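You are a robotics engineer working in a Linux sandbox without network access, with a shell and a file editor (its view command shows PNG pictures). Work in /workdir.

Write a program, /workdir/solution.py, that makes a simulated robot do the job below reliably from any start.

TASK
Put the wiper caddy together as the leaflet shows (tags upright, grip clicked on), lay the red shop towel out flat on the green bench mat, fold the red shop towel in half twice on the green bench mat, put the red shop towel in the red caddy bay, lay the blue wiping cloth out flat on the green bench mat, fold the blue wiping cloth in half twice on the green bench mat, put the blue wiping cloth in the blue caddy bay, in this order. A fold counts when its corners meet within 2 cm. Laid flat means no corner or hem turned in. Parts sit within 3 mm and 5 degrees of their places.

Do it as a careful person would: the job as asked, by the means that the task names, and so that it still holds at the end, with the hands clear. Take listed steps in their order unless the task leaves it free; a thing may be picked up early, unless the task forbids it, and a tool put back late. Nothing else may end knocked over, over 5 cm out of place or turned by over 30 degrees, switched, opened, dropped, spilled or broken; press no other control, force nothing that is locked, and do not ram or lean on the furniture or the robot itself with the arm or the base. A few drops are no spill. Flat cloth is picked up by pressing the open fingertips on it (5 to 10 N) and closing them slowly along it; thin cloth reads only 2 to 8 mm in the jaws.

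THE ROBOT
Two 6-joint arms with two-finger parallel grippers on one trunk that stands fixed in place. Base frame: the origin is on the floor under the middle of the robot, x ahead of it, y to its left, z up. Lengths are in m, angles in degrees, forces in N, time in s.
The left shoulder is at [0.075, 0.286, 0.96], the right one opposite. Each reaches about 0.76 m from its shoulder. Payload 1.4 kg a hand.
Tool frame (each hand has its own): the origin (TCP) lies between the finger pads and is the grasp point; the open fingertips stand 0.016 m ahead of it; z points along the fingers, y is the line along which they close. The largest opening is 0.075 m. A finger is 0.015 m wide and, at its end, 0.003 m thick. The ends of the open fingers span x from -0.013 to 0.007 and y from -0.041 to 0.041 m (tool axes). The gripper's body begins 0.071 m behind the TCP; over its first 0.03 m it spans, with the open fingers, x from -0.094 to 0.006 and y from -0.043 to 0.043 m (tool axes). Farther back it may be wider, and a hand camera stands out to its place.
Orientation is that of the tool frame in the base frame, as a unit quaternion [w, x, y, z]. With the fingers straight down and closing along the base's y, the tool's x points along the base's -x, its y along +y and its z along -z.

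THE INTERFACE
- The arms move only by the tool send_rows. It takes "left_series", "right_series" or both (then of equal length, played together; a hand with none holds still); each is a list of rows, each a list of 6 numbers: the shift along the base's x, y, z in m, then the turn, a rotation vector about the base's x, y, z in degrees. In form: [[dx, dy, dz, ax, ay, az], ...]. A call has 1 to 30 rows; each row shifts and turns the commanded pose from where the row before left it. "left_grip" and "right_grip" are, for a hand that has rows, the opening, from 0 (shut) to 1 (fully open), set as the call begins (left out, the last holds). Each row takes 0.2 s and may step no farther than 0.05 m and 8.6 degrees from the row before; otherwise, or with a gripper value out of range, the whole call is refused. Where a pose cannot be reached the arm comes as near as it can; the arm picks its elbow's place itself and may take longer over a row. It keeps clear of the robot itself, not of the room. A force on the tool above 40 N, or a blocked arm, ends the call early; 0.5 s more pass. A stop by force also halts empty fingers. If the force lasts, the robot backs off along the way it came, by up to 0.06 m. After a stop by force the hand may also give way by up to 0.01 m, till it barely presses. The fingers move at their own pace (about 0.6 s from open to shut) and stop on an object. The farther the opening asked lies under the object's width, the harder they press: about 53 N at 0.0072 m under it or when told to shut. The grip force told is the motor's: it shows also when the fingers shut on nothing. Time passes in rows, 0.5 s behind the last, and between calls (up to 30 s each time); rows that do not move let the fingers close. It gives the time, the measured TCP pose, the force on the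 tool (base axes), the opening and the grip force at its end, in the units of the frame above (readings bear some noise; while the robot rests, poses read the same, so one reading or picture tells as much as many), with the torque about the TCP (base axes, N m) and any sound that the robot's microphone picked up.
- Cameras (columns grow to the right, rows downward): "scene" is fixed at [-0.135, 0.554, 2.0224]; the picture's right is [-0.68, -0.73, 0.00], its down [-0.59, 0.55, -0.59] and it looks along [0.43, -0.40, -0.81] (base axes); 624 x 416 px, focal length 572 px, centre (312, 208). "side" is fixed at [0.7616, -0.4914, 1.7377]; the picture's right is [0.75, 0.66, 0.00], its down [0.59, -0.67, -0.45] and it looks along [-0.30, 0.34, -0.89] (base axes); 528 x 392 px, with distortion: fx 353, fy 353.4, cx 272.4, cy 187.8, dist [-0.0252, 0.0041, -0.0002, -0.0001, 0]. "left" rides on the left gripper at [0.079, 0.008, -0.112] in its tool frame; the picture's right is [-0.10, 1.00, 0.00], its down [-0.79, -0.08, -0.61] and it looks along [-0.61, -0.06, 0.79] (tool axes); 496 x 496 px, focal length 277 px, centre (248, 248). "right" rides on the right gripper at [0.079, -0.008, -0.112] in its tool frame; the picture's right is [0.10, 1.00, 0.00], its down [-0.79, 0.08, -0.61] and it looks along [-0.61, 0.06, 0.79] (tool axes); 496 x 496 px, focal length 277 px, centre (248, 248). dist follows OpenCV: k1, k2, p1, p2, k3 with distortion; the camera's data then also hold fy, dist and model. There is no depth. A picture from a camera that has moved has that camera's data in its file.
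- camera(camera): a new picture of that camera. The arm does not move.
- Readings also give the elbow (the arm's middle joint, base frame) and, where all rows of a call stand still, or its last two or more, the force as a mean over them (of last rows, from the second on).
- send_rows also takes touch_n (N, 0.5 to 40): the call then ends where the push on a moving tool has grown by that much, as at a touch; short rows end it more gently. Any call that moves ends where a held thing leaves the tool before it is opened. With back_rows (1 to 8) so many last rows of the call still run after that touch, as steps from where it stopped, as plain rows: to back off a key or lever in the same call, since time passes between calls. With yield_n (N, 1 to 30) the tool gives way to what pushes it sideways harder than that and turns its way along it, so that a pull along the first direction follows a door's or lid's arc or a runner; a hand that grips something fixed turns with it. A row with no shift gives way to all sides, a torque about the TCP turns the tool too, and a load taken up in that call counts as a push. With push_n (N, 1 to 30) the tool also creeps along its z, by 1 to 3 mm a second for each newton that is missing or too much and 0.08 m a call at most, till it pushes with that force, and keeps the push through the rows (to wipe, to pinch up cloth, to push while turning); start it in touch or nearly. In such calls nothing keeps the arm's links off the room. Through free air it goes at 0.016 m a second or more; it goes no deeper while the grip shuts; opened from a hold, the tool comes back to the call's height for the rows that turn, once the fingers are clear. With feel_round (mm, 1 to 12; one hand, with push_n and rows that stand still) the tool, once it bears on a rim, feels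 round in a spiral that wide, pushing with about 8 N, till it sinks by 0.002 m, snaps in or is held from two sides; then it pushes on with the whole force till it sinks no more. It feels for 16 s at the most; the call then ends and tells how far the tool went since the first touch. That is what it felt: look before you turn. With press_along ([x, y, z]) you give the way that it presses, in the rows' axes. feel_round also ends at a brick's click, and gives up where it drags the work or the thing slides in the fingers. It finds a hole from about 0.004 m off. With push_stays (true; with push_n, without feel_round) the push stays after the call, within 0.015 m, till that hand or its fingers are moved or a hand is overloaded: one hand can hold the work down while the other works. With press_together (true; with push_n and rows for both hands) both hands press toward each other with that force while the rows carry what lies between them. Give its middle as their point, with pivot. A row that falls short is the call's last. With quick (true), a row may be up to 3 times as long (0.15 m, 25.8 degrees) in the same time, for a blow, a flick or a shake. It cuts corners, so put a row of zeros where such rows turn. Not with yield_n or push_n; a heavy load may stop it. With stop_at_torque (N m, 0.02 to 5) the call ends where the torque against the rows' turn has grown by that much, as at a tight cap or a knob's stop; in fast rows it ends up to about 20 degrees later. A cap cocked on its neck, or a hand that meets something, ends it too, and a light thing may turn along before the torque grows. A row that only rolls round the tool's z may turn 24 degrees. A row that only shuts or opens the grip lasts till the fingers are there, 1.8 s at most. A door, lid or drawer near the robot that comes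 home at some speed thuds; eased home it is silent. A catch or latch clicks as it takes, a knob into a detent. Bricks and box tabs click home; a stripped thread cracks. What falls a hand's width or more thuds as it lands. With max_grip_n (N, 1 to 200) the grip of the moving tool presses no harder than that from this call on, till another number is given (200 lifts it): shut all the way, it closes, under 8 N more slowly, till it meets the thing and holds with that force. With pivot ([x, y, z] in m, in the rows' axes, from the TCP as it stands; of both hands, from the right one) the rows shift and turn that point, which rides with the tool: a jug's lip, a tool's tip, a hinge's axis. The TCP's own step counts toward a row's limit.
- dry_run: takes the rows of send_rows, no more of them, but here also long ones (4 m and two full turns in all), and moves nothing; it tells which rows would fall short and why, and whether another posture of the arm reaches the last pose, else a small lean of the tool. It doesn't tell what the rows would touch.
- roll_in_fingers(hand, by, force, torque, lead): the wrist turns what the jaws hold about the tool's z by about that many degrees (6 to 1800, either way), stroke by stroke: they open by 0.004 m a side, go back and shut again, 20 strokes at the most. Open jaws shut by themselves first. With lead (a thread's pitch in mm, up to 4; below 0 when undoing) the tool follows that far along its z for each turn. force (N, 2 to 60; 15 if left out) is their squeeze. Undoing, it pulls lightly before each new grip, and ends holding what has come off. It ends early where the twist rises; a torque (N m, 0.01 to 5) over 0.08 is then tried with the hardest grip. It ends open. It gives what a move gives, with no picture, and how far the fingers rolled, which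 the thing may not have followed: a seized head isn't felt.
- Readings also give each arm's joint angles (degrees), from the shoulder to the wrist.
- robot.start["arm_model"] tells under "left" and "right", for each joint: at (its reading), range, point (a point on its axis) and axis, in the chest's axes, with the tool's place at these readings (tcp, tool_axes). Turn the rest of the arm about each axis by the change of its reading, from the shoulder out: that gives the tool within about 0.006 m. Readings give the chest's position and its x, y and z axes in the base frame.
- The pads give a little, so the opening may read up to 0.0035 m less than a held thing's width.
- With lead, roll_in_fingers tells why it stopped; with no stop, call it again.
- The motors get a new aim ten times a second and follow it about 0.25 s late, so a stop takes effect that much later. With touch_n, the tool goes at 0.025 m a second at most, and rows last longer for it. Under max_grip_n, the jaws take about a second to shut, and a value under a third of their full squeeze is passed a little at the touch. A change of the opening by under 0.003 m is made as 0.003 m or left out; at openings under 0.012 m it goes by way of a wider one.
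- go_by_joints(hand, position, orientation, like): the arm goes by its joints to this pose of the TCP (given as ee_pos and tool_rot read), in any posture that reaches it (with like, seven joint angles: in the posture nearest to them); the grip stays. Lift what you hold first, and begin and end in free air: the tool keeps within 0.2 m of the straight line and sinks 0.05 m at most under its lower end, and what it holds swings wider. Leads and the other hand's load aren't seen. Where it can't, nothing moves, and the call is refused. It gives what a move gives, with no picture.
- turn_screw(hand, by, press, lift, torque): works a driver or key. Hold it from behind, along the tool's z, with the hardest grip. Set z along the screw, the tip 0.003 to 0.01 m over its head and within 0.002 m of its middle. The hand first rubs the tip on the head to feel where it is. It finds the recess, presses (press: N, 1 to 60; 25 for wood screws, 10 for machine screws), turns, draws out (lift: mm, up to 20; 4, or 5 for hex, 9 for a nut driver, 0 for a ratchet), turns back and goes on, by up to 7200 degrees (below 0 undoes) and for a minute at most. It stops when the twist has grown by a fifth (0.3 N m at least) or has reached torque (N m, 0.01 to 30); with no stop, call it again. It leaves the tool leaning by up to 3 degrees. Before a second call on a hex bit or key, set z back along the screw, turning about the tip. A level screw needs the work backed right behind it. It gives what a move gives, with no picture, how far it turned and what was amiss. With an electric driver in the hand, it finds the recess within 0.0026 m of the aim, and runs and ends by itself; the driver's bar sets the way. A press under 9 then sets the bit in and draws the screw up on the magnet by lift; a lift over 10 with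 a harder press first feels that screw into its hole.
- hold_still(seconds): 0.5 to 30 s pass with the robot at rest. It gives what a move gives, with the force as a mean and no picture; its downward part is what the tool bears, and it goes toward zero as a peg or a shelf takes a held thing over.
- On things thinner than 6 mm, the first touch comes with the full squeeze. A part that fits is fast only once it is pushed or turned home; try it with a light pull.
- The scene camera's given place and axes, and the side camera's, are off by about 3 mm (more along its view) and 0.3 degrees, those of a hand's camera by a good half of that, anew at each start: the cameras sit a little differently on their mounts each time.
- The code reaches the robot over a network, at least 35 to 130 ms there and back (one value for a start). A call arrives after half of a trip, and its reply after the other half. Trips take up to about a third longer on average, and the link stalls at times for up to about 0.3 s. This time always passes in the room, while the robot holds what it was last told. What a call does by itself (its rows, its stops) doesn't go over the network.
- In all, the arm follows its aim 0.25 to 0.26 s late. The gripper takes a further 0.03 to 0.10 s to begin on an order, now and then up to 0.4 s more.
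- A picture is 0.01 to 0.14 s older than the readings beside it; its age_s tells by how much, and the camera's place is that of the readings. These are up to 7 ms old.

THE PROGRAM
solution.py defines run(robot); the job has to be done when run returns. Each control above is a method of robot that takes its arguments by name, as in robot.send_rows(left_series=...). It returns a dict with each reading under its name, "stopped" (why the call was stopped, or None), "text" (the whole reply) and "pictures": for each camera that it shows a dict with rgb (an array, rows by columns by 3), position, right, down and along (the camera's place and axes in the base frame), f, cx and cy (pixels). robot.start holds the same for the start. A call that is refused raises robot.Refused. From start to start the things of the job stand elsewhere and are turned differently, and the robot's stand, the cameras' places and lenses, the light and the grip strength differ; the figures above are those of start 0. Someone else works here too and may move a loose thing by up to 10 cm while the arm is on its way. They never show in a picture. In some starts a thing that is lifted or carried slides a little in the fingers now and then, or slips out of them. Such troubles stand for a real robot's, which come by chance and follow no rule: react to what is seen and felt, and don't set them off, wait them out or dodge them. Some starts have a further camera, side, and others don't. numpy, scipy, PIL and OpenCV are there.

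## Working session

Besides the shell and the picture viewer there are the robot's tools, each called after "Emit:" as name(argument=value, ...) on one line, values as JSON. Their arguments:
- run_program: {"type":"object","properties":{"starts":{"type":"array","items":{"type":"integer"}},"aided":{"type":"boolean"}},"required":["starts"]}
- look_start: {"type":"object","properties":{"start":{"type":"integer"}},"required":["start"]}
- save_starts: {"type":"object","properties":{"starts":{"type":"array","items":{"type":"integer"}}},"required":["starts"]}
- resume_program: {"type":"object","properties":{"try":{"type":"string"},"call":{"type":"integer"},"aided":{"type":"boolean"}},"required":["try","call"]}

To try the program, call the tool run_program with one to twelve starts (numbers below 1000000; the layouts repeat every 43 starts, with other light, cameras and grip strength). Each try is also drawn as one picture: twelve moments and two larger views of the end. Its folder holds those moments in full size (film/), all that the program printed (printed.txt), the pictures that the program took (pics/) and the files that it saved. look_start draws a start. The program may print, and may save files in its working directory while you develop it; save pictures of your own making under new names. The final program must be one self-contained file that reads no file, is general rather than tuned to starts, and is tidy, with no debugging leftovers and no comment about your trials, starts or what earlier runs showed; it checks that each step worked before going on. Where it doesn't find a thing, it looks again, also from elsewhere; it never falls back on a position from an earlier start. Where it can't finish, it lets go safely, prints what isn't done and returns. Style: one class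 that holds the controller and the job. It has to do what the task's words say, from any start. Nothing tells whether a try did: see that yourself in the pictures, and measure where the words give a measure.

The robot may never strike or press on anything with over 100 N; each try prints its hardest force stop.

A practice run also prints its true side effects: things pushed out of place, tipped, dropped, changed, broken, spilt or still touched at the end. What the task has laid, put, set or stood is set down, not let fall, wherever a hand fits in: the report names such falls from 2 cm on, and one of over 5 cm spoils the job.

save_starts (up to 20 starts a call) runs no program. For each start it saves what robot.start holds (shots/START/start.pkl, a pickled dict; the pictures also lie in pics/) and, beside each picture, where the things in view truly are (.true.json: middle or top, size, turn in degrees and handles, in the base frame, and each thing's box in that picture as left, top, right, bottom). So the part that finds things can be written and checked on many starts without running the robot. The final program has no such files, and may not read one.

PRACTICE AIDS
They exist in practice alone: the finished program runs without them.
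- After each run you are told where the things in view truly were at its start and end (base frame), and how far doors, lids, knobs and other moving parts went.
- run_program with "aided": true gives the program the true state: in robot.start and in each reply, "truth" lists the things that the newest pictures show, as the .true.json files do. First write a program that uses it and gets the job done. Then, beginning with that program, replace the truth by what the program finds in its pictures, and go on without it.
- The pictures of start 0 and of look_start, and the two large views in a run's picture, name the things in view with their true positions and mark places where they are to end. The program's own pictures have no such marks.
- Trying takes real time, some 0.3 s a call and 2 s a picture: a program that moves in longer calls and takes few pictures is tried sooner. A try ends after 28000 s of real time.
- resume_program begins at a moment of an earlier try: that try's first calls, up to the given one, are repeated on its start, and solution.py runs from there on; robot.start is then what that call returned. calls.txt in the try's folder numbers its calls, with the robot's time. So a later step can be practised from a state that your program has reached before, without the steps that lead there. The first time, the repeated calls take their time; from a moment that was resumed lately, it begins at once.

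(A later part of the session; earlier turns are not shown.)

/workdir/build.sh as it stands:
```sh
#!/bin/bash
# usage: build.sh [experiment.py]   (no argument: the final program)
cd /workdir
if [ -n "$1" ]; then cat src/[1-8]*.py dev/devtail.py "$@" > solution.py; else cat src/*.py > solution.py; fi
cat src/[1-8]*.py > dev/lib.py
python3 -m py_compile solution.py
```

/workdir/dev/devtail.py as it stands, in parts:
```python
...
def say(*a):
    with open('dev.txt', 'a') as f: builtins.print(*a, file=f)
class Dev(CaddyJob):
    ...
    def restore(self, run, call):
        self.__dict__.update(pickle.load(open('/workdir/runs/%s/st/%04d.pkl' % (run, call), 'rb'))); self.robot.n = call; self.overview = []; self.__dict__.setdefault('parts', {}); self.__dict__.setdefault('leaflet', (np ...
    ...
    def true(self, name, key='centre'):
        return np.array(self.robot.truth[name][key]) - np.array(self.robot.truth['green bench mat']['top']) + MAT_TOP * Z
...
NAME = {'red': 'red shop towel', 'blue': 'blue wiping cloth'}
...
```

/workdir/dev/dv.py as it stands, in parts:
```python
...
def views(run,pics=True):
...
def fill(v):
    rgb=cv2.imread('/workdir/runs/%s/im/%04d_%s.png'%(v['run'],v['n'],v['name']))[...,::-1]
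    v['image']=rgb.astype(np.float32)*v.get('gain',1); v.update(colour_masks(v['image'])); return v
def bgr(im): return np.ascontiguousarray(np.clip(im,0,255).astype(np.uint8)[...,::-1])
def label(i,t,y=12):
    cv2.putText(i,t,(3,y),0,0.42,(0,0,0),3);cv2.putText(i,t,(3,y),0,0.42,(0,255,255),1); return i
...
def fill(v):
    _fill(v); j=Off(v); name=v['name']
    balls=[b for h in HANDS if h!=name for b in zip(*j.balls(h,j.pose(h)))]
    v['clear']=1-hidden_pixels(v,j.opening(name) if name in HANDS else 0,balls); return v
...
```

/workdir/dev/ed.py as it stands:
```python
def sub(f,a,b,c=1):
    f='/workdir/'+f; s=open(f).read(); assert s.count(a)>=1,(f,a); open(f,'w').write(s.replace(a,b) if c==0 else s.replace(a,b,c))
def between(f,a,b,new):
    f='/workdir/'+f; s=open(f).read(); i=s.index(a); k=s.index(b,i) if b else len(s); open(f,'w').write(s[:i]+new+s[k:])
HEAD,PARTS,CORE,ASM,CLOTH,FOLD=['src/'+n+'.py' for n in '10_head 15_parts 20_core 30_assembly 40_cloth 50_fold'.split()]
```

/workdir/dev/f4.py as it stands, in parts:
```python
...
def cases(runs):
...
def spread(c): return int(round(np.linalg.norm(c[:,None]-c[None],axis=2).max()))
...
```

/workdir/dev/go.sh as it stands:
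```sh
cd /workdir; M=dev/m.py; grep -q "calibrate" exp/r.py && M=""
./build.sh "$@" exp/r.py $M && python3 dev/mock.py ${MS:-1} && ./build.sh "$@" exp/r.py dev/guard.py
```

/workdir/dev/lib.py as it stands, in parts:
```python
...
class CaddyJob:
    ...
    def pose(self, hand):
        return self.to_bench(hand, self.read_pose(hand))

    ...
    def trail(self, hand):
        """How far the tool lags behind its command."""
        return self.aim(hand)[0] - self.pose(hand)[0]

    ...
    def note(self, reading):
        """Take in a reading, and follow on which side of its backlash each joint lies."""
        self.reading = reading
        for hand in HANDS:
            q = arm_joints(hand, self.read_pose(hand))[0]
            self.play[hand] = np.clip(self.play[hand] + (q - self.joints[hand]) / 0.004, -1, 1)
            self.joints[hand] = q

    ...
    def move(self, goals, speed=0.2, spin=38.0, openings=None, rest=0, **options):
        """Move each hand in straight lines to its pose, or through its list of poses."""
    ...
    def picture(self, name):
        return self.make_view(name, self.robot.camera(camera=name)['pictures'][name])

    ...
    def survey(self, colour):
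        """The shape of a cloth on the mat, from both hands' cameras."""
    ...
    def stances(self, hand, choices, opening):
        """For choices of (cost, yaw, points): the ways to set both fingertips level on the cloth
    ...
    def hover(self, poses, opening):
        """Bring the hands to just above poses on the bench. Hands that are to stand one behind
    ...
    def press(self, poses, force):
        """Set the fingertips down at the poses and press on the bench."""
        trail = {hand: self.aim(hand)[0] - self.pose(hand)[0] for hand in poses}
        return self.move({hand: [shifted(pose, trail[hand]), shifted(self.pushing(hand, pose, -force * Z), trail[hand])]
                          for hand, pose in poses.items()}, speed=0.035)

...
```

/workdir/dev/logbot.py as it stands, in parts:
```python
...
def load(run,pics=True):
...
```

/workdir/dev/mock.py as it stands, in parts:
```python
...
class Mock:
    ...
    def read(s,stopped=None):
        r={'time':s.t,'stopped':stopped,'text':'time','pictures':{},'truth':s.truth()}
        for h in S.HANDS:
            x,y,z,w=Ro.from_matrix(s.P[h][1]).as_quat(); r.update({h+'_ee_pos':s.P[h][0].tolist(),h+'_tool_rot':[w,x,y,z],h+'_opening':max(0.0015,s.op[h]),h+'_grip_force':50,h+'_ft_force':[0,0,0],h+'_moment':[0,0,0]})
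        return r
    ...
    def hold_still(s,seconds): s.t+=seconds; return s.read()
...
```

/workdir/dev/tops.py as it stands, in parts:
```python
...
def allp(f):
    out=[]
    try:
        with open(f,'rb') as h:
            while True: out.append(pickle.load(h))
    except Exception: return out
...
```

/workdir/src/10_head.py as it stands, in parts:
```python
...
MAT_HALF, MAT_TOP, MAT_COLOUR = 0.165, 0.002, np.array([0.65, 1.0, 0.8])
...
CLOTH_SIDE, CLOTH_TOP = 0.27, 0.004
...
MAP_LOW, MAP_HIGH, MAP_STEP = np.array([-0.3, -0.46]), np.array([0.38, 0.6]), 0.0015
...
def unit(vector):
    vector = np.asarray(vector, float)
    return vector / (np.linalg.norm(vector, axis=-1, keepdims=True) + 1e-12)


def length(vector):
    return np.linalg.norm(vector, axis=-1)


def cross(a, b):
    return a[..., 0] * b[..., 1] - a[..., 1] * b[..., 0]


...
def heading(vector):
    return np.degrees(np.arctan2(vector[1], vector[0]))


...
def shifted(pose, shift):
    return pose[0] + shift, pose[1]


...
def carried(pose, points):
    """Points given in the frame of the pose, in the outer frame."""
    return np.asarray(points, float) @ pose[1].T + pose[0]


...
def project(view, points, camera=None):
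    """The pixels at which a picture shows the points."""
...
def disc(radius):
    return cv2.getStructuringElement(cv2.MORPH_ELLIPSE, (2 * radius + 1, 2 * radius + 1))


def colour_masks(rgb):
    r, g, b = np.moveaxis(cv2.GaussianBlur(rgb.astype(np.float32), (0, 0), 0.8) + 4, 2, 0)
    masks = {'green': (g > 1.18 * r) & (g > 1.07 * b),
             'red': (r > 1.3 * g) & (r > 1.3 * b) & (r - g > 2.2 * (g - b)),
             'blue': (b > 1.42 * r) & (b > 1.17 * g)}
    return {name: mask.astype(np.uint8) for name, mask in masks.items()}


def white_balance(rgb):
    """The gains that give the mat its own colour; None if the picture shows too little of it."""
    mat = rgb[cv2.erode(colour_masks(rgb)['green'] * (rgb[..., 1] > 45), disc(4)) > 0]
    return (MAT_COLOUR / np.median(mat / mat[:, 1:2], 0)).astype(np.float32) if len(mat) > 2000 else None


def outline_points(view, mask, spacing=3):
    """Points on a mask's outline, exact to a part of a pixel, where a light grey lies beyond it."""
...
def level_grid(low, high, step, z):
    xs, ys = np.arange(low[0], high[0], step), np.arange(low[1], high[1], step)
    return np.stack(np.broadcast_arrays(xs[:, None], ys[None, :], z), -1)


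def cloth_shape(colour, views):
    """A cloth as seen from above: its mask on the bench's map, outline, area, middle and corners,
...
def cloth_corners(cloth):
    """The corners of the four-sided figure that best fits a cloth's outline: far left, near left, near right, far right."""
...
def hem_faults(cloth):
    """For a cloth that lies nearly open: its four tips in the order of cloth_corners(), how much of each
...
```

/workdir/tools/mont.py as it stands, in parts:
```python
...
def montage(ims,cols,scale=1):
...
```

```bash
cd /workdir/dev; cat f5.py | head -20; cat > t74.py <<'E'
import sys,glob,numpy as np,collections
def seqs(runs):
  for run in runs:
    for d in sorted(glob.glob('/workdir/runs/%s_start*'%run)):
        S=[]; act=''
        for l in open(d+'/dev.txt'):
            w=l.split()
            if l.startswith('ACT'): act=''.join(w[1:])
            if l.startswith('NOWIPE'): act+='n'
            if l.startswith('TOP'): n=int(w[1]); op=float(w[4]) if w[4]!='None' else 0
            if l.startswith('HANG top'):
                c=np.array(eval(l[l.index('[['):l.index(']]')+2])); S.append((n,act,op,c)); act=''
        yield d,S
if __name__=='__main__':
  T=collections.defaultdict(list)
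  for d,S in seqs(sys.argv[1:]):
    for (n0,a0,o0,c0),(n,a,o,c) in zip(S,S[1:]):
        if o>0.7:
            m=c-c.mean(0); k=np.argsort(np.arctan2(m[:,1],m[:,0])%(2*np.pi))
            T[a].append(np.r_[c[k,2],c0[k,2] if o0>0.7 else [np.nan]*4])
  for a,v in sorted(T.items()):
    v=np.array(v); print('%-7s n=%3d'%(a,len(v)),'after',v[:,:4].mean(0).round(1),'>=13:',(v[:,:4]>=13).mean(0).round(2),' before',np.nanmean(v[:,4:],0).round(1),' new:',((v[:,:4]>=13)&(v[:,4:]<9)).sum(0),'cured:',((v[:,:4]<9)&(v[:,4:]>=13)).sum(0),'kept',((v[:,:4]>=11)&(v[:,4:]>=13)).sum(0))
E
python3 t74.py 050 055 056 057 2>/dev/null
```

```text
import sys,glob,re,numpy as np
# corner heights (by own identity) after each action
for a in sys.argv[1:]:
    r,s=a.split(':'); L=open('/workdir/runs/%s_start%s/dev.txt'%(r,s)).read().split('\n'); act=''; o=[]
    for l in L:
        w=l.split()
        if l.startswith('ACT'): act+=w[1][0].upper()+(w[2] if len(w)>2 else w[1][-1])
        if l.startswith('NOWIPE'): act+='n'
        if l.startswith('TOP'): op=float(w[4]) if w[4]!='None' else 0
        if l.startswith('HANG top'):
            c=np.array(eval(l[l.index('[['):l.index(']]')+2]))
            if op>0.7:
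                k=[np.argmax(c[:,:2]@d) for d in ((1,1),(-1,1),(-1,-1),(1,-1))]
                o.append('%s(%s)'%(act,','.join(str(z) for z in c[k,2])))
            else: o.append(act)
            act=''
    print(s,' '.join(o))
C-1     n= 57 after [6.4 8.8 8.5 6.4] >=13: [0.09 0.32 0.32 0.16]  before [6.  9.4 9.5 6.1]  new: [1 0 1 1] cured: [1 2 2 1] kept [ 2 12 16  7]
C1      n= 30 after [ 5.3  8.5 10.   6.3] >=13: [0.07 0.23 0.33 0.13]  before [5.8 7.3 8.5 6.5]  new: [0 3 2 0] cured: [2 0 0 0] kept [2 4 8 4]
K1      n=  3 after [ 7.3 13.   6.3  3. ] >=13: [0.   0.33 0.   0.  ]  before [ 7.3 18.7  6.7  3. ]  new: [0 0 0 0] cured: [0 0 0 0] kept [0 2 0 0]
K2      n=  1 after [3. 7. 4. 3.] >=13: [0. 0. 0. 0.]  before [3. 7. 3. 3.]  new: [0 0 0 0] cured: [0 0 0 0] kept [0 0 0 0]
P-1     n= 18 after [6.4 8.1 7.2 4.7] >=13: [0.06 0.11 0.22 0.06]  before [6.3 8.3 7.1 5.1]  new: [0 0 0 0] cured: [0 0 0 0] kept [1 2 4 1]
P1      n= 15 after [5.  7.4 5.3 5.8] >=13: [0.   0.13 0.07 0.07]  before [4.8 6.9 5.4 5.7]  new: [0 0 0 0] cured: [0 0 0 0] kept [0 2 1 1]
S-1     n=128 after [5.8 6.6 6.5 6. ] >=13: [0.08 0.14 0.16 0.13]  before [5.1 7.4 7.4 5.8]  new: [1 1 0 3] cured: [0 1 4 1] kept [ 6 20 22 13]
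S-14    n= 50 after [6.4 4.5 6.3 5.1] >=13: [0.12 0.02 0.12 0.  ]  before [6.  4.8 7.3 4.6]  new: [1 0 0 0] cured: [0 1 0 0] kept [3 0 9 0]
S09     n= 61 after [5.4 5.6 7.3 4.7] >=13: [0.08 0.08 0.16 0.  ]  before [5.8 5.4 7.2 4.8]  new: [0 1 0 0] cured: [2 0 0 0] kept [ 5  2 12  0]
S1      n=152 after [5.4 7.5 7.1 5.5] >=13: [0.04 0.19 0.19 0.06]  before [6.2 6.8 6.3 6.1]  new: [0 3 5 0] cured: [1 2 0 6] kept [ 6 23 22 13]
S14     n= 58 after [5.4 5.  6.9 4.7] >=13: [0.07 0.03 0.21 0.  ]  before [6.7 4.5 5.3 5.9]  new: [0 0 6 0] cured: [2 0 0 1] kept [6 1 2 0]
lay-1   n=124 after [6.6 5.4 5.2 6.3] >=13: [0.16 0.08 0.06 0.12]  before [5.9 5.5 6.3 5.9]  new: [5 1 0 6] cured: [4 0 4 1] kept [4 1 4 3]
lay-1n  n= 25 after [7.5 6.2 5.5 6.7] >=13: [0.2  0.16 0.08 0.16]  before [8.  7.7 7.5 5.2]  new: [0 0 0 2] cured: [0 0 1 0] kept [1 1 0 0]
lay1    n= 92 after [6.1 7.  7.6 5.2] >=13: [0.11 0.15 0.23 0.09]  before [6.2 6.7 6.4 5.3]  new: [1 1 8 3] cured: [2 3 1 1] kept [5 8 9 4]
lay1n   n= 27 after [6.2 5.9 6.4 6.3] >=13: [0.19 0.04 0.19 0.07]  before [5.8 4.3 6.6 7.8]  new: [2 1 2 0] cured: [0 0 0 3] kept [1 0 1 0]
lost    n=  2 after [7.  5.  4.5 3. ] >=13: [0. 0. 0. 0.]  before [7.  5.5 4.  3. ]  new: [0 0 0 0] cured: [0 0 0 0] kept [0 0 0 0]
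miss    n=  3 after [9. 5. 3. 3.] >=13: [0. 0. 0. 0.]  before [9.7 5.3 3.  3. ]  new: [0 0 0 0] cured: [0 0 0 0] kept [0 0 0 0]
```

```bash
cd /workdir/dev; cat > t75.py <<'E'
from f4 import *
for c in cases(sys.argv[1:]):
    if 'fold2' in c and spread(c['fold2'])<60:
        r=lambda k,a:' '.join('%3d'%v for v in (c[k][:,a]-c[k][:,a].mean()).round()) if k in c else ''
        print(c['d'][-3:],'%2d/%2d'%(spread(c['fold2']),spread(c['fold2'][:,:2])),'x: F1',r('fold1',0),'|sp',r('spine',0),'|up',r('up2',0),'|F2',r('fold2',0),'|bay %15s'%r('bay',0),' up y',r('up2',1),'m',(c['up2'].mean(0)-[c['fold2'][:,0].mean(),0,0]).round().astype(int))
E
python3 t75.py 055 056 057
```

```text
258 17/15 x: F1  -9   2   6   1 |sp  -8  -2   2   8 |up   8  -3  -2  -3 |F2   3   0  -4   2 |bay  -2   1   3  -1  up y -22 -13  14  21 m [ -1 185  20]
259 15/14 x: F1 -14   3   4   6 |sp -10  -4   6   8 |up  -7  -7   3  10 |F2   2  -6  -1   5 |bay                  up y -17 -14  16  14 m [  2 187  24]
260 27/27 x: F1   0  12  -7  -6 |sp   1   6  -3  -3 |up   3   8   0 -12 |F2   8   8  -6 -10 |bay   4  15   2 -20  up y -20 -26  14  32 m [ -7 190  19]
261 20/19 x: F1   2   0   0  -2 |sp   7   1  -4  -5 |up   5  -2  -2   0 |F2   7   1  -6  -2 |bay   0  -2  -2   4  up y -14 -14  16  12 m [ -4 194  24]
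266 13/12 x: F1  -4  -5   5   3 |sp   0  -3   2   1 |up   6   1  -3  -4 |F2   6   3  -3  -6 |bay   2   5   0  -6  up y -12  -5  11   6 m [ -7 190  17]
274 33/33 x: F1   5   2  -4  -2 |sp  14   3 -12  -6 |up  11  -3  -6  -1 |F2  18  -3  -9  -7 |bay  11  -2  -5  -3  up y -12 -14   6  18 m [ -2 190  13]
275 16/15 x: F1   3   0  -2  -1 |sp  10  -2  -7   0 |up  12  -4 -10   2 |F2   7  -2  -7   1 |bay   2   0  -2   2  up y -10 -14  10  13 m [  2 187  14]
277 10/ 8 x: F1  -7  -8   5   9 |sp   3  -5  -2   3 |up   4  -1  -4   2 |F2   1   4  -4   0 |bay -11  10  -1   1  up y -14 -14  14  12 m [ -9 190  15]
277  9/ 6 x: F1  -3  -2   2   2 |sp   2   0  -2   0 |up   6  -1  -2  -2 |F2   3   0  -2  -2 |bay  -2   2   0   0  up y -21  -2  10  12 m [ -8 187  16]
283 32/32 x: F1   5   5   6 -15 |sp   7   6   4 -16 |up  -2   2  16 -14 |F2  -3  11   9 -18 |bay  -4   2  13 -11  up y -22  -5  17   9 m [  3 178  18]
285 18/18 x: F1  -2  -1  -1   3 |sp   1  -2  -5   5 |up   8  -3  -3  -3 |F2  10   0  -8  -2 |bay   3  -1  -2   1  up y -14 -10   8  16 m [ -4 194  16]
285 32/32 x: F1  -6  -4  15  -5 |sp   2   2   6 -11 |up   4   7   0 -12 |F2   7  11  -3 -15 |bay                  up y  -2  -6   6   2 m [  6 170  24]
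305 40/40 x: F1  19   2 -12 -10 |sp  18   1 -11  -8 |up   3   7  -1  -9 |F2   2   2   0  -4 |bay                  up y -16   2  14   0 m [ -6 202  31]
307 13/11 x: F1   2   4  -3  -4 |sp   0   2  -4   2 |up  -5   5  -3   4 |F2  -5   5  -4   5 |bay  -6   6  -6   6  up y -16 -16  19  14 m [ -7 197  21]
307 21/21 x: F1   0   4  -3  -1 |sp   8  -1  -8   2 |up   4  -4   0  -2 |F2  10 -10  -2   2 |bay   7  -7  -2   3  up y -28 -16  22  21 m [-11 200  19]
308 10/ 8 x: F1   0  -2   8  -4 |sp   6   2  -4  -4 |up  -1  -2   8  -4 |F2   0   3   1  -3 |bay  -7   3   3   2  up y -16  -4  15   6 m [ -5 193  16]
312 26/26 x: F1  -1  -3   2   2 |sp -13  -9  10  11 |up   0   6   4 -10 |F2  -4  12   2 -10 |bay                  up y  -4  -5   3   6 m [ -5 189  21]
314 12/11 x: F1  -2  -1   4  -1 |sp  -2  -2   0   3 |up   3   4  -7   1 |F2   2   3  -5   0 |bay  -4   1   0   3  up y -10  -2   2  12 m [ -5 194  22]
314 14/12 x: F1  -4  -7   7   5 |sp  -3  -7   0   9 |up   2  -5  -5   8 |F2   0  -2  -4   6 |bay -10   0   0  10  up y -34   4  10  20 m [-12 184  23]
315 11/ 9 x: F1   0   0   1   0 |sp   1  -1  -1   1 |up   2   0  -2   0 |F2   4   4  -4  -4 |bay   2   2  -2  -4  up y -15 -14  11  17 m [ -8 186  14]
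315 29/29 x: F1  -5   8   1  -3 |sp -12  13  -1   1 |up -24  -8 -22  54 |F2   2  10  -6  -6 |bay  -4  11  -1  -5  up y -22 -10 -13  44 m [ 16 206  30]
321 16/15 x: F1   2   0  -2   2 |sp   9  -1  -8   1 |up   9  -2  -5  -1 |F2   6  -1  -7   3 |bay  -4  -1  -4   8  up y -18  -5  13  11 m [-12 190  19]
321 24/23 x: F1  -1   0  -3   3 |sp  -2   6  -4   0 |up   2   8  -4  -6 |F2  -2  10  -4  -4 |bay  -8  10  -2   0  up y  -6 -13  11   7 m [-12 198  29]
323 17/13 x: F1  -6  -8   9   6 |sp  -2 -13   7   8 |up   7  -4  -6   2 |F2   8   2  -5  -5 |bay                  up y -16   0  -2  18 m [  4 196  19]
323 25/24 x: F1   4   2  -6  -1 |sp   6   8  -4  -8 |up  12   5  -5 -11 |F2  10   6  -4 -14 |bay   3   5   0  -8  up y -10  -5  -2  18 m [ -2 193  22]
323 38/37 x: F1  -6 -10  24  -7 |sp  -9 -10  20   0 |up  -9  -9   6  12 |F2  -6  -2   0   8 |bay  -8   3  -2   8  up y -12  -4   4  12 m [  6 184  20]
324 30/25 x: F1  -6  -9  14   0 |sp   6  -3   0  -4 |up   2  -2   8  -8 |F2   0  -2   4  -2 |bay  -5  -1   7  -2  up y -34  -8  16  24 m [ -2 186  27]
301 17/12 x: F1   2   4  -4  -2 |sp   8   6  -9  -4 |up   4  -1  -2  -1 |F2   0   2  -1   0 |bay   1  -1  -3   2  up y  -7  -4  -2  14 m [-13 216  20]
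302 21/20 x: F1  -6  -7   5   8 |sp  -2  -4   2   4 |up   3   4   3  -9 |F2   8   5   0 -12 |bay                  up y -13  -5   7  10 m [  4 216  10]
303 21/ 8 x: F1   8   2  -8  -2 |sp  15   9 -16  -7 |up   7   2  -7  -2 |F2   2   0  -4   4 |bay   0  -2  -4   6  up y -13 -17   1  30 m [ -8 208  26]
303 17/13 x: F1  -2   0   0   2 |sp   6   1  -4  -2 |up   3  -4   4  -2 |F2   3  -2   3  -3 |bay                  up y -14 -12   6  19 m [ -8 209  25]
304  9/ 9 x: F1   2   6  -3  -5 |sp   5   4  -4  -6 |up   2   2  -2   0 |F2   2   4   0  -5 |bay  -2   2   2  -2  up y  -6  -6   4   8 m [-11 212  16]
309 16/16 x: F1   4   0  -2  -2 |sp   4   0  -4   2 |up  -2   0  -1   2 |F2  -7   4  -1   3 |bay                  up y -18 -11  12  17 m [-14 236  16]
309 29/29 x: F1   4   4  -6  -2 |sp  12   2 -10  -4 |up   8  -5 -15  13 |F2  14   0 -14  -1 |bay   1   4  -8   2  up y -33 -19  11  42 m [ -4 237  24]
318  9/ 9 x: F1   2   0   2  -2 |sp   4   0  -4  -1 |up  -2   2  -2   4 |F2  -4   4   0   2 |bay                  up y -16 -10  10  15 m [ -6 218  12]
318 17/11 x: F1   2  -2  -2   2 |sp   7  -2  -7   3 |up  -2   0  -2   4 |F2  -1   2  -6   5 |bay  -4   3  -4   6  up y -15  -6  -4  25 m [ -8 216  17]
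320 34/31 x: F1 -10 -11  13   9 |sp  -9  -8   7   9 |up   3   4  -3  -4 |F2  12   1  -4  -8 |bay                  up y -22 -16  14  26 m [ -6 232  31]
326 27/19 x: F1   8   5  -5  -7 |sp   2   3   0  -4 |up   0   3   2  -4 |F2  -8   8   6  -7 |bay  -6  11  -2  -4  up y -18  -6  13  12 m [  8 219   8]
```

```bash
cd /workdir/dev; cat > t76.py <<'E'
from tops import *
import glob
out=[]
grid = level_grid(MAP_LOW, MAP_HIGH, MAP_STEP, CLOTH_TOP)
for d in sorted(glob.glob('/workdir/runs/05[567]_start*'))[int(sys.argv[1])::2]:
    if d.endswith('057_start319'): continue
    V=views(d.split('/')[-1],False)
    for n,c in allp(d+'/cloths.pkl'):
        nm=NAME[c['colour']]
        if c['area']<0.066 or nm not in V[n]['truth']: continue
        tips,blunt,short,dent=hem_faults(c); T=np.array(true(V[n],nm,'own_corners')); T=T[[length(T[:,:2]-t).argmin() for t in tips]]
        S=[]
        for k in c['ns'][:2]:
            v=dict(V[k]); fill(v); S.append(cloth_shape(c['colour'],[v])['outline'])
        out.append((d[14:17],d[-3:],n,T,c['outline'],S,[V[k]['camera'][0] for k in c['ns'][:2]],V[n]['truth'][nm].get('lies_open'),c['area']))
pickle.dump(out,open('flat%s.pkl'%sys.argv[1],'wb')); print(len(out))
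E
time (python3 t76.py 0 & python3 t76.py 1; wait)
cat > t77.py <<'E'
from tops import *
D=pickle.load(open('flat0.pkl','rb'))+pickle.load(open('flat1.pkl','rb')); R=[]
for r,s,n,T,o,S,cams,op,area in D:
    tips,blunt,short,dent=hem_faults({'outline':o}); q=cloth_corners({'outline':o}); U=np.vstack(S)
    for k in range(4):
        near=U[length(U-q[k])<0.04]
        if len(near): R.append((k,T[k,2]*1000,length(near[:,None]-o[length(o-q[k])<0.08]).min(1).max()*1000,blunt[k]*1000,length(T[k,:2]-q[k])*1000))
R=np.array(R)
for k in range(4):
    print('corner',k)
    for lo,hi in ((0,6),(6,10),(10,14),(14,18),(18,40)):
        m=R[(R[:,0]==k)&(R[:,1]>=lo)&(R[:,1]<hi)]
        if len(m): print('  z',lo,hi,len(m),'bump',np.percentile(m[:,2],[5,25,50,75,95]).round(1),'blunt',np.percentile(m[:,3],[5,50,95]).round(1),'off',np.percentile(m[:,4],[50,95]).round())
E
python3 t77.py
```

```text
134
148
corner 0
  z 0 6 167 bump [ 1.8  2.7  3.3  5.1 10.2] blunt [-0.5  1.5  6.9] off [ 4. 20.]
  z 6 10 75 bump [2.1 3.  3.6 4.5 6.2] blunt [-1.8 -0.4  4.8] off [ 3. 11.]
  z 10 14 25 bump [ 3.2  4.2  5.   6.5 13.6] blunt [-3.1 -0.3  3.7] off [ 5. 14.]
  z 14 18 14 bump [4.3 4.8 5.8 7.3 9.1] blunt [-1.6  2.2  6. ] off [10. 19.]
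  z 18 40 1 bump [8.1 8.1 8.1 8.1 8.1] blunt [6.2 6.2 6.2] off [19. 19.]
corner 1
  z 0 6 160 bump [1.5 2.9 3.6 5.2 8.8] blunt [-2.   0.2  7.1] off [ 4. 17.]
  z 6 10 40 bump [2.8 3.3 4.5 6.  8.2] blunt [-2.8 -0.3  5.6] off [ 4. 16.]
  z 10 14 44 bump [3.3 3.7 4.3 5.5 8.1] blunt [-1.6  2.6  5.1] off [10. 19.]
  z 14 18 14 bump [3.9 4.5 5.1 5.7 6.3] blunt [-1.5  2.8 12.2] off [ 6. 22.]
  z 18 40 24 bump [4.6 5.3 6.7 7.4 9. ] blunt [ 3.8 10.5 13.4] off [11. 18.]
corner 2
  z 0 6 171 bump [1.5 2.8 3.7 4.7 9. ] blunt [-1.6  0.2  7.5] off [ 4. 24.]
  z 6 10 45 bump [2.6 3.  4.1 5.9 8.4] blunt [-2.6  0.3  6.1] off [ 4. 30.]
  z 10 14 19 bump [ 2.4  3.   4.5  5.4 10.5] blunt [-0.1  1.6  9.6] off [ 4. 16.]
  z 14 18 22 bump [ 4.4  5.1  5.9  6.7 16.1] blunt [-0.6  5.2 16.4] off [ 7. 30.]
  z 18 40 25 bump [4.  4.9 5.3 6.1 9.1] blunt [ 3.1 13.4 16.6] off [18. 30.]
corner 3
  z 0 6 202 bump [ 1.9  2.8  4.   6.4 16.5] blunt [-0.9  1.2  4.1] off [ 3. 14.]
  z 6 10 31 bump [ 2.7  3.5  4.7  5.9 21.9] blunt [-1.8 -0.6  0.7] off [3. 9.]
  z 10 14 29 bump [ 4.8  5.3  6.2 13.2 22.8] blunt [-2.3 -0.   2.9] off [ 6. 10.]
  z 14 18 18 bump [6.9 7.5 7.9 8.8 9.4] blunt [-0.7  0.9  3.4] off [ 8. 13.]
  z 18 40 2 bump [7.7 8.1 8.5 9.  9.4] blunt [0.6 0.8 1.1] off [13. 16.]
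real	0m38.736s
user	0m51.477s
sys	0m7.015s
```

```bash
cd /workdir/dev; cat > t78.py <<'E'
from tops import *
from t74 import seqs
def fit(c):
    # offset of each corner from the square through the other three
    o=[]
    for k in range(4):
        r=np.delete(c[:,:2],k,0); D=length(r[:,None]-r[None]); a,b=np.unravel_index(D.argmax(),D.shape); m=(r[a]+r[b])/2; opp=r[3-a-b]
        o.append(389-length(c[k,:2]-opp))
    return np.array(o)
rows=[]
for d,S in seqs(sys.argv[1:]):
    P=dict(allp(d+'/plans.pkl')); groups=[]
    for e in S:
        if e[1] in('red','blue') or not groups: groups.append([])
        groups[-1].append(e)
    for g in groups:
        end=next((i for i,e in enumerate(g) if e[2]>0.95),None)
        if end is None: continue
        H=[[] for _ in range(4)]
        for (n,_,_,c),nx in zip(g[:end],g[1:]):
            if nx[1][:1] in 'SCP' and nx[1]: continue
            for h,p in P.get(n,{}).items():
                t=carried(p,0.016*Z)*1000
                for k in range(4):
                    r=c[k]-t; u,v=abs(r@p[1][:,1]),abs(r[:2]@unit(p[1][:2,0]))
                    if length(r[:2])<48: H[k].append('%s%d/%d'%('L' if nx[1].startswith('lay') else 'D',u,v))
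        c=g[end][3]; m=c[:,:2].mean(0); rad=length(c[:,:2]-m); o=fit(c)
        for k in range(4): rows.append((c[k,2],int(o[k]),d[14:17],d[-3:],g[end][0],H[k]))
for name,f in (('none',lambda h:not h),('D only',lambda h:h and all(x[0]=='D' for x in h)),('D+L',lambda h:any(x[0]=='D' for x in h) and any(x[0]=='L' for x in h)),('L1',lambda h:len(h)==1 and h[0][0]=='L'),('L2+',lambda h:len(h)>1 and all(x[0]=='L' for x in h))):
    z=np.array([r[:2] for r in rows if f(r[5])]); print(name,len(z),'z>=10 %.2f z>=14 %.2f'%((z[:,0]>=10).mean(),(z[:,0]>=14).mean()),'diag short>15 %.2f'%(z[:,1]>15).mean()) if len(z) else 0
for r in sorted(rows,reverse=True)[:26]: print(*r)
E
python3 t78.py 046 050 055 056 057
```

```text
none 3 z>=10 0.33 z>=14 0.00 diag short>15 0.33
D only 3 z>=10 0.33 z>=14 0.00 diag short>15 0.00
D+L 85 z>=10 0.20 z>=14 0.05 diag short>15 0.19
L1 49 z>=10 0.08 z>=14 0.04 diag short>15 0.14
L2+ 176 z>=10 0.18 z>=14 0.08 diag short>15 0.20
26 29 057 304 352 ['D30/17', 'L33/9', 'L9/16', 'L23/8']
22 43 056 313 436 ['L6/29', 'L13/28', 'L0/10', 'L2/10', 'L28/18', 'L4/12']
21 47 046 104 172 ['L13/41', 'L10/10', 'L33/4', 'L25/18']
20 13 057 322 172 ['L23/24', 'L16/21', 'L28/20']
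18 40 057 317 219 ['D42/12', 'L17/12', 'L24/25', 'L21/11', 'L31/7', 'L0/1']
18 13 046 107 306 ['L46/4', 'L24/28']
17 58 046 t89 226 ['D23/18', 'L18/25', 'L33/30', 'L13/16', 'L32/19', 'L25/20', 'L22/14', 'L14/7']
17 23 056 312 342 ['L0/18', 'L20/26']
16 30 057 303 173 ['L15/37', 'L29/35', 'L40/17', 'L33/17', 'L38/3', 'L12/39', 'L29/15']
15 32 050 201 389 ['L22/18', 'L3/3', 'L6/17', 'L32/15', 'L31/15']
15 15 050 199 292 ['L20/7', 'L26/14']
15 14 056 311 453 ['L33/17', 'L21/18', 'L10/29', 'L12/5', 'L18/20']
15 12 056 323 251 ['L4/0', 'L20/16']
15 9 056 314 281 ['L39/18', 'L17/3']
15 6 050 203 278 ['L31/15', 'L24/12']
14 30 057 303 173 ['L19/13']
14 21 057 319 171 ['L12/13', 'L4/30', 'L9/24']
14 9 056 313 436 ['D1/19', 'L4/16', 'L33/18', 'L28/16', 'L29/19', 'L34/17']
14 5 055 275 353 ['L0/38']
14 2 046 t88 183 ['L26/11', 'L23/16', 'L29/15']
13 27 056 305 446 ['L17/21', 'L35/7', 'L14/8', 'L7/2', 'L21/18', 'L9/12', 'L33/11', 'L31/12']
13 19 057 320 110 ['L34/31']
13 16 055 279 167 ['L34/27', 'L36/12', 'L34/33']
13 15 050 199 292 ['L13/0', 'L21/17', 'L27/17']
13 9 055 277 153 ['D45/6', 'L28/28', 'L24/21', 'L14/40', 'L37/9']
13 7 046 114 150 ['L31/16', 'L26/10', 'L19/3', 'L12/8']
```

```bash
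cd /workdir/dev; cat > t79.py <<'E'
from tops import *
from f4 import cases
R=[]
for c in cases(sys.argv[1:]):
    if 'fold1' not in c or c['afold1']>0.045: continue
    P=dict(allp(c['d']+'/plans.pkl')).get(c['nflat']); L=open(c['d']+'/dev.txt').read().split('\n')
    i=max(k for k,l in enumerate(L) if l.startswith('TOP %d '%c['nflat'])); G={}
    for l in L[i:i+14]:
        m=re.match(r'\d+ (hover|press|nip) ',l)
        if m: G[m.group(1)]={h:np.array(eval(x)) for h,x in re.findall(r'\| (\w) (\[.*?\])',l)}
    f,s,u=c['flat'],c['fold1'],c['up1']; o=''
    for h,(a,b) in (('left',(3,2)),('right',(0,1))):
        p=P[h][0]*1000; tip=carried(P[h],0.016*Z)*1000; mid=(f[a]+f[b])/2; e=unit(f[b,:2]-f[a,:2])
        r=[(tip-mid)[:2]@e]+[(G[k][h[0]]-p)[:2]@e for k in ('hover','press','nip')]+[275-length((f[a]-f[b])[:2]),(s[b,0]-s[a,0])/2]
        R.append([h=='left']+r); o+=' | %s plan %2.0f hov %2.0f press %2.0f nip %2.0f slack %2.0f => %3.0f'%(h[0],*r)
    if c['d'][14:17]=='057': print(c['d'][-3:],c['nflat'],o,'shear %.0f'%((s[0,1]+s[3,1]-s[1,1]-s[2,1])/2), 'rot %.0f'%heading(f[1]+f[2]-f[0]-f[3]))
R=np.array(R)
for h in (1,0):
    m=R[(R[:,0]==h)&(abs(R[:,6])<13)]; print(h,len(m),m[:,1:].mean(0).round(1),m[:,1:].std(0).round(1),np.corrcoef(m[:,1:].T)[-1].round(2))
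E
python3 t79.py 055 056 057
```

```text
301 195  | l plan  2 hov -2 press  0 nip -2 slack  6 =>  -2 | r plan  1 hov  2 press  1 nip -2 slack  7 =>   0 shear 1 rot 1
301 347  | l plan  1 hov -0 press -1 nip  1 slack  8 =>  10 | r plan -0 hov -0 press  1 nip  6 slack  2 =>  12 shear 6 rot -1
302 155  | l plan  1 hov  5 press  1 nip -4 slack -1 =>   0 | r plan  1 hov  3 press -0 nip -2 slack  1 =>   0 shear 2 rot -1
302 241  | l plan  0 hov  2 press  0 nip -3 slack  0 =>  -2 | r plan -0 hov  1 press -0 nip -2 slack  0 =>  -0 shear 2 rot 0
303 182  | l plan  4 hov  2 press  0 nip -2 slack  8 =>  -1 | r plan -1 hov  3 press -1 nip -4 slack  5 =>  -4 shear 5 rot -1
303 226  | l plan  3 hov  3 press -1 nip -1 slack  8 =>  -0 | r plan -1 hov  4 press -2 nip -3 slack  5 =>   3 shear 6 rot -1
303 270  | l plan  3 hov  1 press -0 nip -2 slack 11 =>  -2 | r plan -2 hov  0 press  0 nip  0 slack  6 =>  -4 shear 2 rot -3
303 409  | l plan  1 hov  2 press -1 nip -2 slack  1 =>  -1 | r plan -1 hov  2 press -1 nip -3 slack -2 =>   1 shear 0 rot 0
304 181  | l plan  1 hov  1 press -0 nip  1 slack -0 =>   1 | r plan  2 hov -0 press -1 nip -1 slack  3 =>   2 shear 1 rot 3
309 123  | l plan  2 hov -2 press -2 nip -1 slack  3 =>  -0 | r plan  2 hov  2 press -0 nip -0 slack -1 =>  -0 shear -10 rot 4
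309 190  | l plan  1 hov -2 press -1 nip -1 slack  4 =>   0 | r plan  1 hov  2 press -1 nip -2 slack  3 =>  -2 shear -4 rot 0
309 293  | l plan  1 hov -3 press -2 nip -2 slack  2 =>  -2 | r plan  3 hov  0 press -1 nip -2 slack  1 =>  -0 shear 0 rot -0
318 166  | l plan  2 hov  1 press -1 nip -1 slack  2 =>   2 | r plan  2 hov  2 press  2 nip -0 slack  1 =>  -1 shear -6 rot -0
318 321  | l plan  3 hov  1 press -0 nip -2 slack  6 =>  -2 | r plan  3 hov  3 press  0 nip -3 slack  6 =>  -2 shear -1 rot -1
320 129  | l plan  1 hov  1 press -0 nip -2 slack  1 =>   5 | r plan  0 hov  2 press -0 nip -1 slack -3 =>   0 shear -12 rot 1
320 163  | l plan  1 hov  1 press -1 nip -1 slack  2 =>  23 | r plan  0 hov  1 press  0 nip -1 slack -0 =>   0 shear -14 rot 3
320 226  | l plan  1 hov  1 press -1 nip  0 slack  5 =>   2 | r plan  0 hov -1 press -0 nip -2 slack -3 =>   0 shear -11 rot 2
320 280  | l plan  1 hov  0 press  1 nip -1 slack  4 =>   2 | r plan  1 hov -0 press -0 nip -4 slack -2 =>  -0 shear -10 rot 0
322 172  | l plan  0 hov -2 press -1 nip -1 slack  2 =>  -2 | r plan -1 hov  2 press  0 nip  2 slack  8 =>  10 shear 17 rot -3
322 307  | l plan  1 hov -0 press -0 nip -3 slack  4 =>  -0 | r plan -1 hov  1 press  0 nip  3 slack 10 =>  10 shear 16 rot -0
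326 96  | l plan  1 hov  2 press  1 nip  0 slack -1 =>   6 | r plan  1 hov  1 press  0 nip  0 slack  3 =>  -0 shear -12 rot 7
326 132  | l plan -0 hov  1 press  0 nip -1 slack  4 =>   4 | r plan -1 hov  0 press -0 nip -1 slack  4 =>  -3 shear -10 rot 5
326 261  | l plan -1 hov  2 press -0 nip -2 slack -0 =>   2 | r plan  2 hov  7 press  2 nip -3 slack 10 =>  -2 shear -4 rot -1
326 344  | l plan -0 hov  1 press  1 nip -1 slack  3 =>   1 | r plan  2 hov  6 press  2 nip -5 slack  6 =>  -2 shear -2 rot 2
1 70 [ 0.8  0.4 -0.5 -0.8  3.2  0.8] [2.2 1.8 1.  1.5 3.8 3.2] [0.38 0.07 0.23 0.26 0.13 1.  ]
0 75 [ 0.6  2.  -0.1 -1.6  2.   0.5] [2.1 2.  1.  2.1 3.4 3.4] [ 0.15 -0.08  0.03  0.27  0.14  1.  ]
```

```bash
cd /workdir; cat > /tmp/e.py <<'E'
from ed import *
between(HEAD,'def white_balance(','def outline_points(','''def white_balance(rgb):
    """The gains that give the mat its own colour; None if the picture shows too little of it.
    To find the mat, the lightest parts of the picture are taken to be grey."""
    light = rgb[rgb.min(2) >= np.percentile(rgb.min(2), 75)] + 1.0
    green = colour_masks(rgb / np.median(light / light[:, 1:2], 0))['green']
    mat = rgb[cv2.erode(green * (rgb[..., 1] > 45), disc(4)) > 0]
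    return (MAT_COLOUR / np.median(mat / mat[:, 1:2], 0)).astype(np.float32) if len(mat) > 2000 else None


''')
E
cd dev; PYTHONPATH=.:$PYTHONPATH python3 /tmp/e.py; cd ..; cat dev/m.py dev/guard.py; grep "^TOP 256" runs/057_start317/dev.txt
cat > exp/r.py <<'E'
def body(j,col):
    cloth=j.survey(col); q=cloth_corners(cloth); k=1; hand='left'; inward=unit(q[k-2]-q[k])
    def tip(t,cam='left'):
        j.picture(cam); c=j.true(j.nm,'own_corners'); p=c[length(c[:,:2]-q[k]).argmin()]; f=j.tips(hand)
        say('TIP',j.robot.n,t,'in %.0f side %.0f z %.0f'%((p[:2]-q[k])@inward*1000,cross(inward,p[:2]-q[k])*1000,p[2]*1000),'finger %.0f %.0f %.0f'%((f[:2]-q[k])@inward*1000,cross(inward,f[:2]-q[k])*1000,f[2]*1000))
    route=[q[k]+d*inward for d in (0.05,0.02,0.007,0.0)]
    P=j.stances(hand,[(abs(off)/30,heading(inward)+sq+off,route) for sq in (90,-90) for off in range(-30,31,15)],0.0)[0][1]
    j.hover({hand:P[0]},0.0); tip('hover')
    j.move({hand:shifted(P[0],0.005*Z)},speed=0.05); trail=j.trail(hand)
    j.move({hand:shifted(P[1],0.003*Z+trail)},speed=0.05); tip('mid')
    j.move({hand:shifted(P[2],0.003*Z+trail)},speed=0.05); tip('end')
    j.press({hand:P[2]},5); tip('press')
    j.move({hand:shifted(j.pose(hand),0.03*Z)},speed=0.08); tip('up')
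    j.note(j.robot.hold_still(seconds=2)); tip('later')
    j.survey(col)
def run(robot):
    j=Dev(robot); j.restore('057_start317',256); j.nm=NAME['blue']; body(j,'blue')
E
bash dev/go.sh 2>&1 | tail -5
```

```text
def run(robot):
    j=Dev(robot); j.calibrate(); col='blue'; j.nm=NAME[col]; j.pics=True; j.force=7; j.squeeze=200; j.held=[]; robot.k=3; robot.draw(); body(j,col)

_run = run
def run(robot):
    try: _run(robot)
    except Exception:
        say('CRASH', traceback.format_exc())
        if 'mock' in os.getcwd(): raise
TOP 256 blue 0.0747 1.0 [[0, 10, 1, 1], [14, 0, 3, -2], [4, 12, 4, 2]] t=461
ok sim 50 real 10
```

Emit:
resume_program(try="057_start317", call=256, aided=true)

```text
start 317: the program ran to its end; ended at 485 s after 23 calls; force stops 0; side effects: none; picture: runs/058_start317/film.png
truly, at the start (base frame, m): divider middle [0.347, -0.5, 0.788], turned -6.0 degrees; red tag middle [0.522, -0.461, 0.781], turned -8.0 degrees; blue tag middle [0.747, -0.422, 0.781], turned -24.0 degrees; carry grip middle [0.632, -0.074, 0.753], turned -98.0 degrees; red shop towel middle [0.388, 0.307, 0.761], its own corners [[0.415, 0.32, 0.741], [0.474, 0.269, 0.751], [0.316, 0.315, 0.741], [0.346, 0.376, 0.742]], 25% lying open; green bench mat top [0.425, 0.0, 0.742], turned -90.0 degrees; red caddy bay top [0.368, -0.305, 0.744], turned -90.0 degrees; blue wiping cloth middle [0.578, 0.328, 0.762], its own corners [[0.511, 0.318, 0.741], [0.573, 0.254, 0.744], [0.602, 0.239, 0.741], [0.564, 0.438, 0.741]], 21% lying open; blue caddy bay top [0.562, -0.305, 0.744], turned -90.0 degrees; divider stand middle [0.347, -0.5, 0.753], turned -6.0 degrees; wiper caddy middle [0.465, -0.301, 0.765], turned -90.0 degrees; first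 tag stand middle [0.522, -0.461, 0.753], turned -8.0 degrees
truly, at the end (base frame, m): divider middle [0.347, -0.5, 0.788], turned -6.0 degrees; red tag middle [0.522, -0.461, 0.781], turned -8.0 degrees; blue tag middle [0.747, -0.422, 0.781], turned -24.0 degrees; carry grip middle [0.632, -0.074, 0.753], turned -98.0 degrees; red shop towel middle [0.388, 0.307, 0.761], its own corners [[0.415, 0.32, 0.741], [0.474, 0.269, 0.751], [0.316, 0.315, 0.741], [0.346, 0.376, 0.742]], 25% lying open; green bench mat top [0.425, 0.0, 0.742], turned -90.0 degrees; red caddy bay top [0.368, -0.305, 0.744], turned -90.0 degrees; blue wiping cloth middle [0.408, 0.023, 0.744], its own corners [[0.543, 0.16, 0.747], [0.546, -0.114, 0.743], [0.272, -0.116, 0.747], [0.286, 0.149, 0.761]], 100% lying open; blue caddy bay top [0.562, -0.305, 0.744], turned -90.0 degrees; divider stand middle [0.347, -0.5, 0.753], turned -6.0 degrees; wiper caddy middle [0.465, -0.301, 0.765], turned -90.0 degrees; first tag stand middle [0.522, -0.461, 0.753], turned -8.0 degrees; leaflet middle [0.799, 0.082, 0.873], turned -95.0 degrees
```

```bash
cd /workdir; grep "^TIP\|^TOP\|CRASH" runs/058_start317/dev.txt; cd dev; ls ../runs/058_start317/pics | head -30 | tr '\n' ' '; cat > t80.py <<'E'
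from tops import *
run=sys.argv[1]; V=views(run,False); T=[]; q=np.array(eval(sys.argv[2]))
for l in open('/workdir/runs/%s/dev.txt'%run):
    if l.startswith('TIP'):
        w=l.split(); v=V[int(w[1])]; fill(v); c=project(v,q); h=70
        T.append(label(cv2.resize(cv2.getRectSubPix(bgr(v['image']*1.3),(2*h,2*h),tuple(map(float,c))),(240,240),interpolation=cv2.INTER_CUBIC),w[2]))
cv2.imwrite('/workdir/v/a.png',montage(T,6))
E
python3 t80.py 058_start317 "(-0.14,0.15,0.004)"
```

```text
TOP 261 blue 0.0746 1.0 [[0, 10, 0, 1], [14, 0, 3, -1], [4, 13, 3, 3]] t=466
TIP 263 hover in 11 side 0 z 19 finger 51 1 21
TIP 266 mid in 19 side 4 z 22 finger 29 -1 7
TIP 268 end in 7 side 4 z 22 finger 17 -1 6
TIP 270 press in 2 side 5 z 21 finger 12 0 5
TIP 272 up in 4 side 3 z 21 finger 8 -1 35
TIP 274 later in 5 side 4 z 21 finger 7 -1 35
TOP 279 blue 0.0749 1.0 [[1, 11, 0, 1], [13, -1, 0, 1], [3, 15, 4, 3]] t=485
297_left.json 297_left.png 300_left.json 300_left.png 301_right.json 301_right.png 303_left.json 303_left.png 305_left.json 305_left.png 308_left.json 308_left.png 310_left.json 310_left.png 312_left.json 312_left.png 314_left.json 314_left.png 316_left.json 316_left.png 318_left.json 318_left.png 319_right.json 319_right.png 321_left.json 321_left.png 
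```

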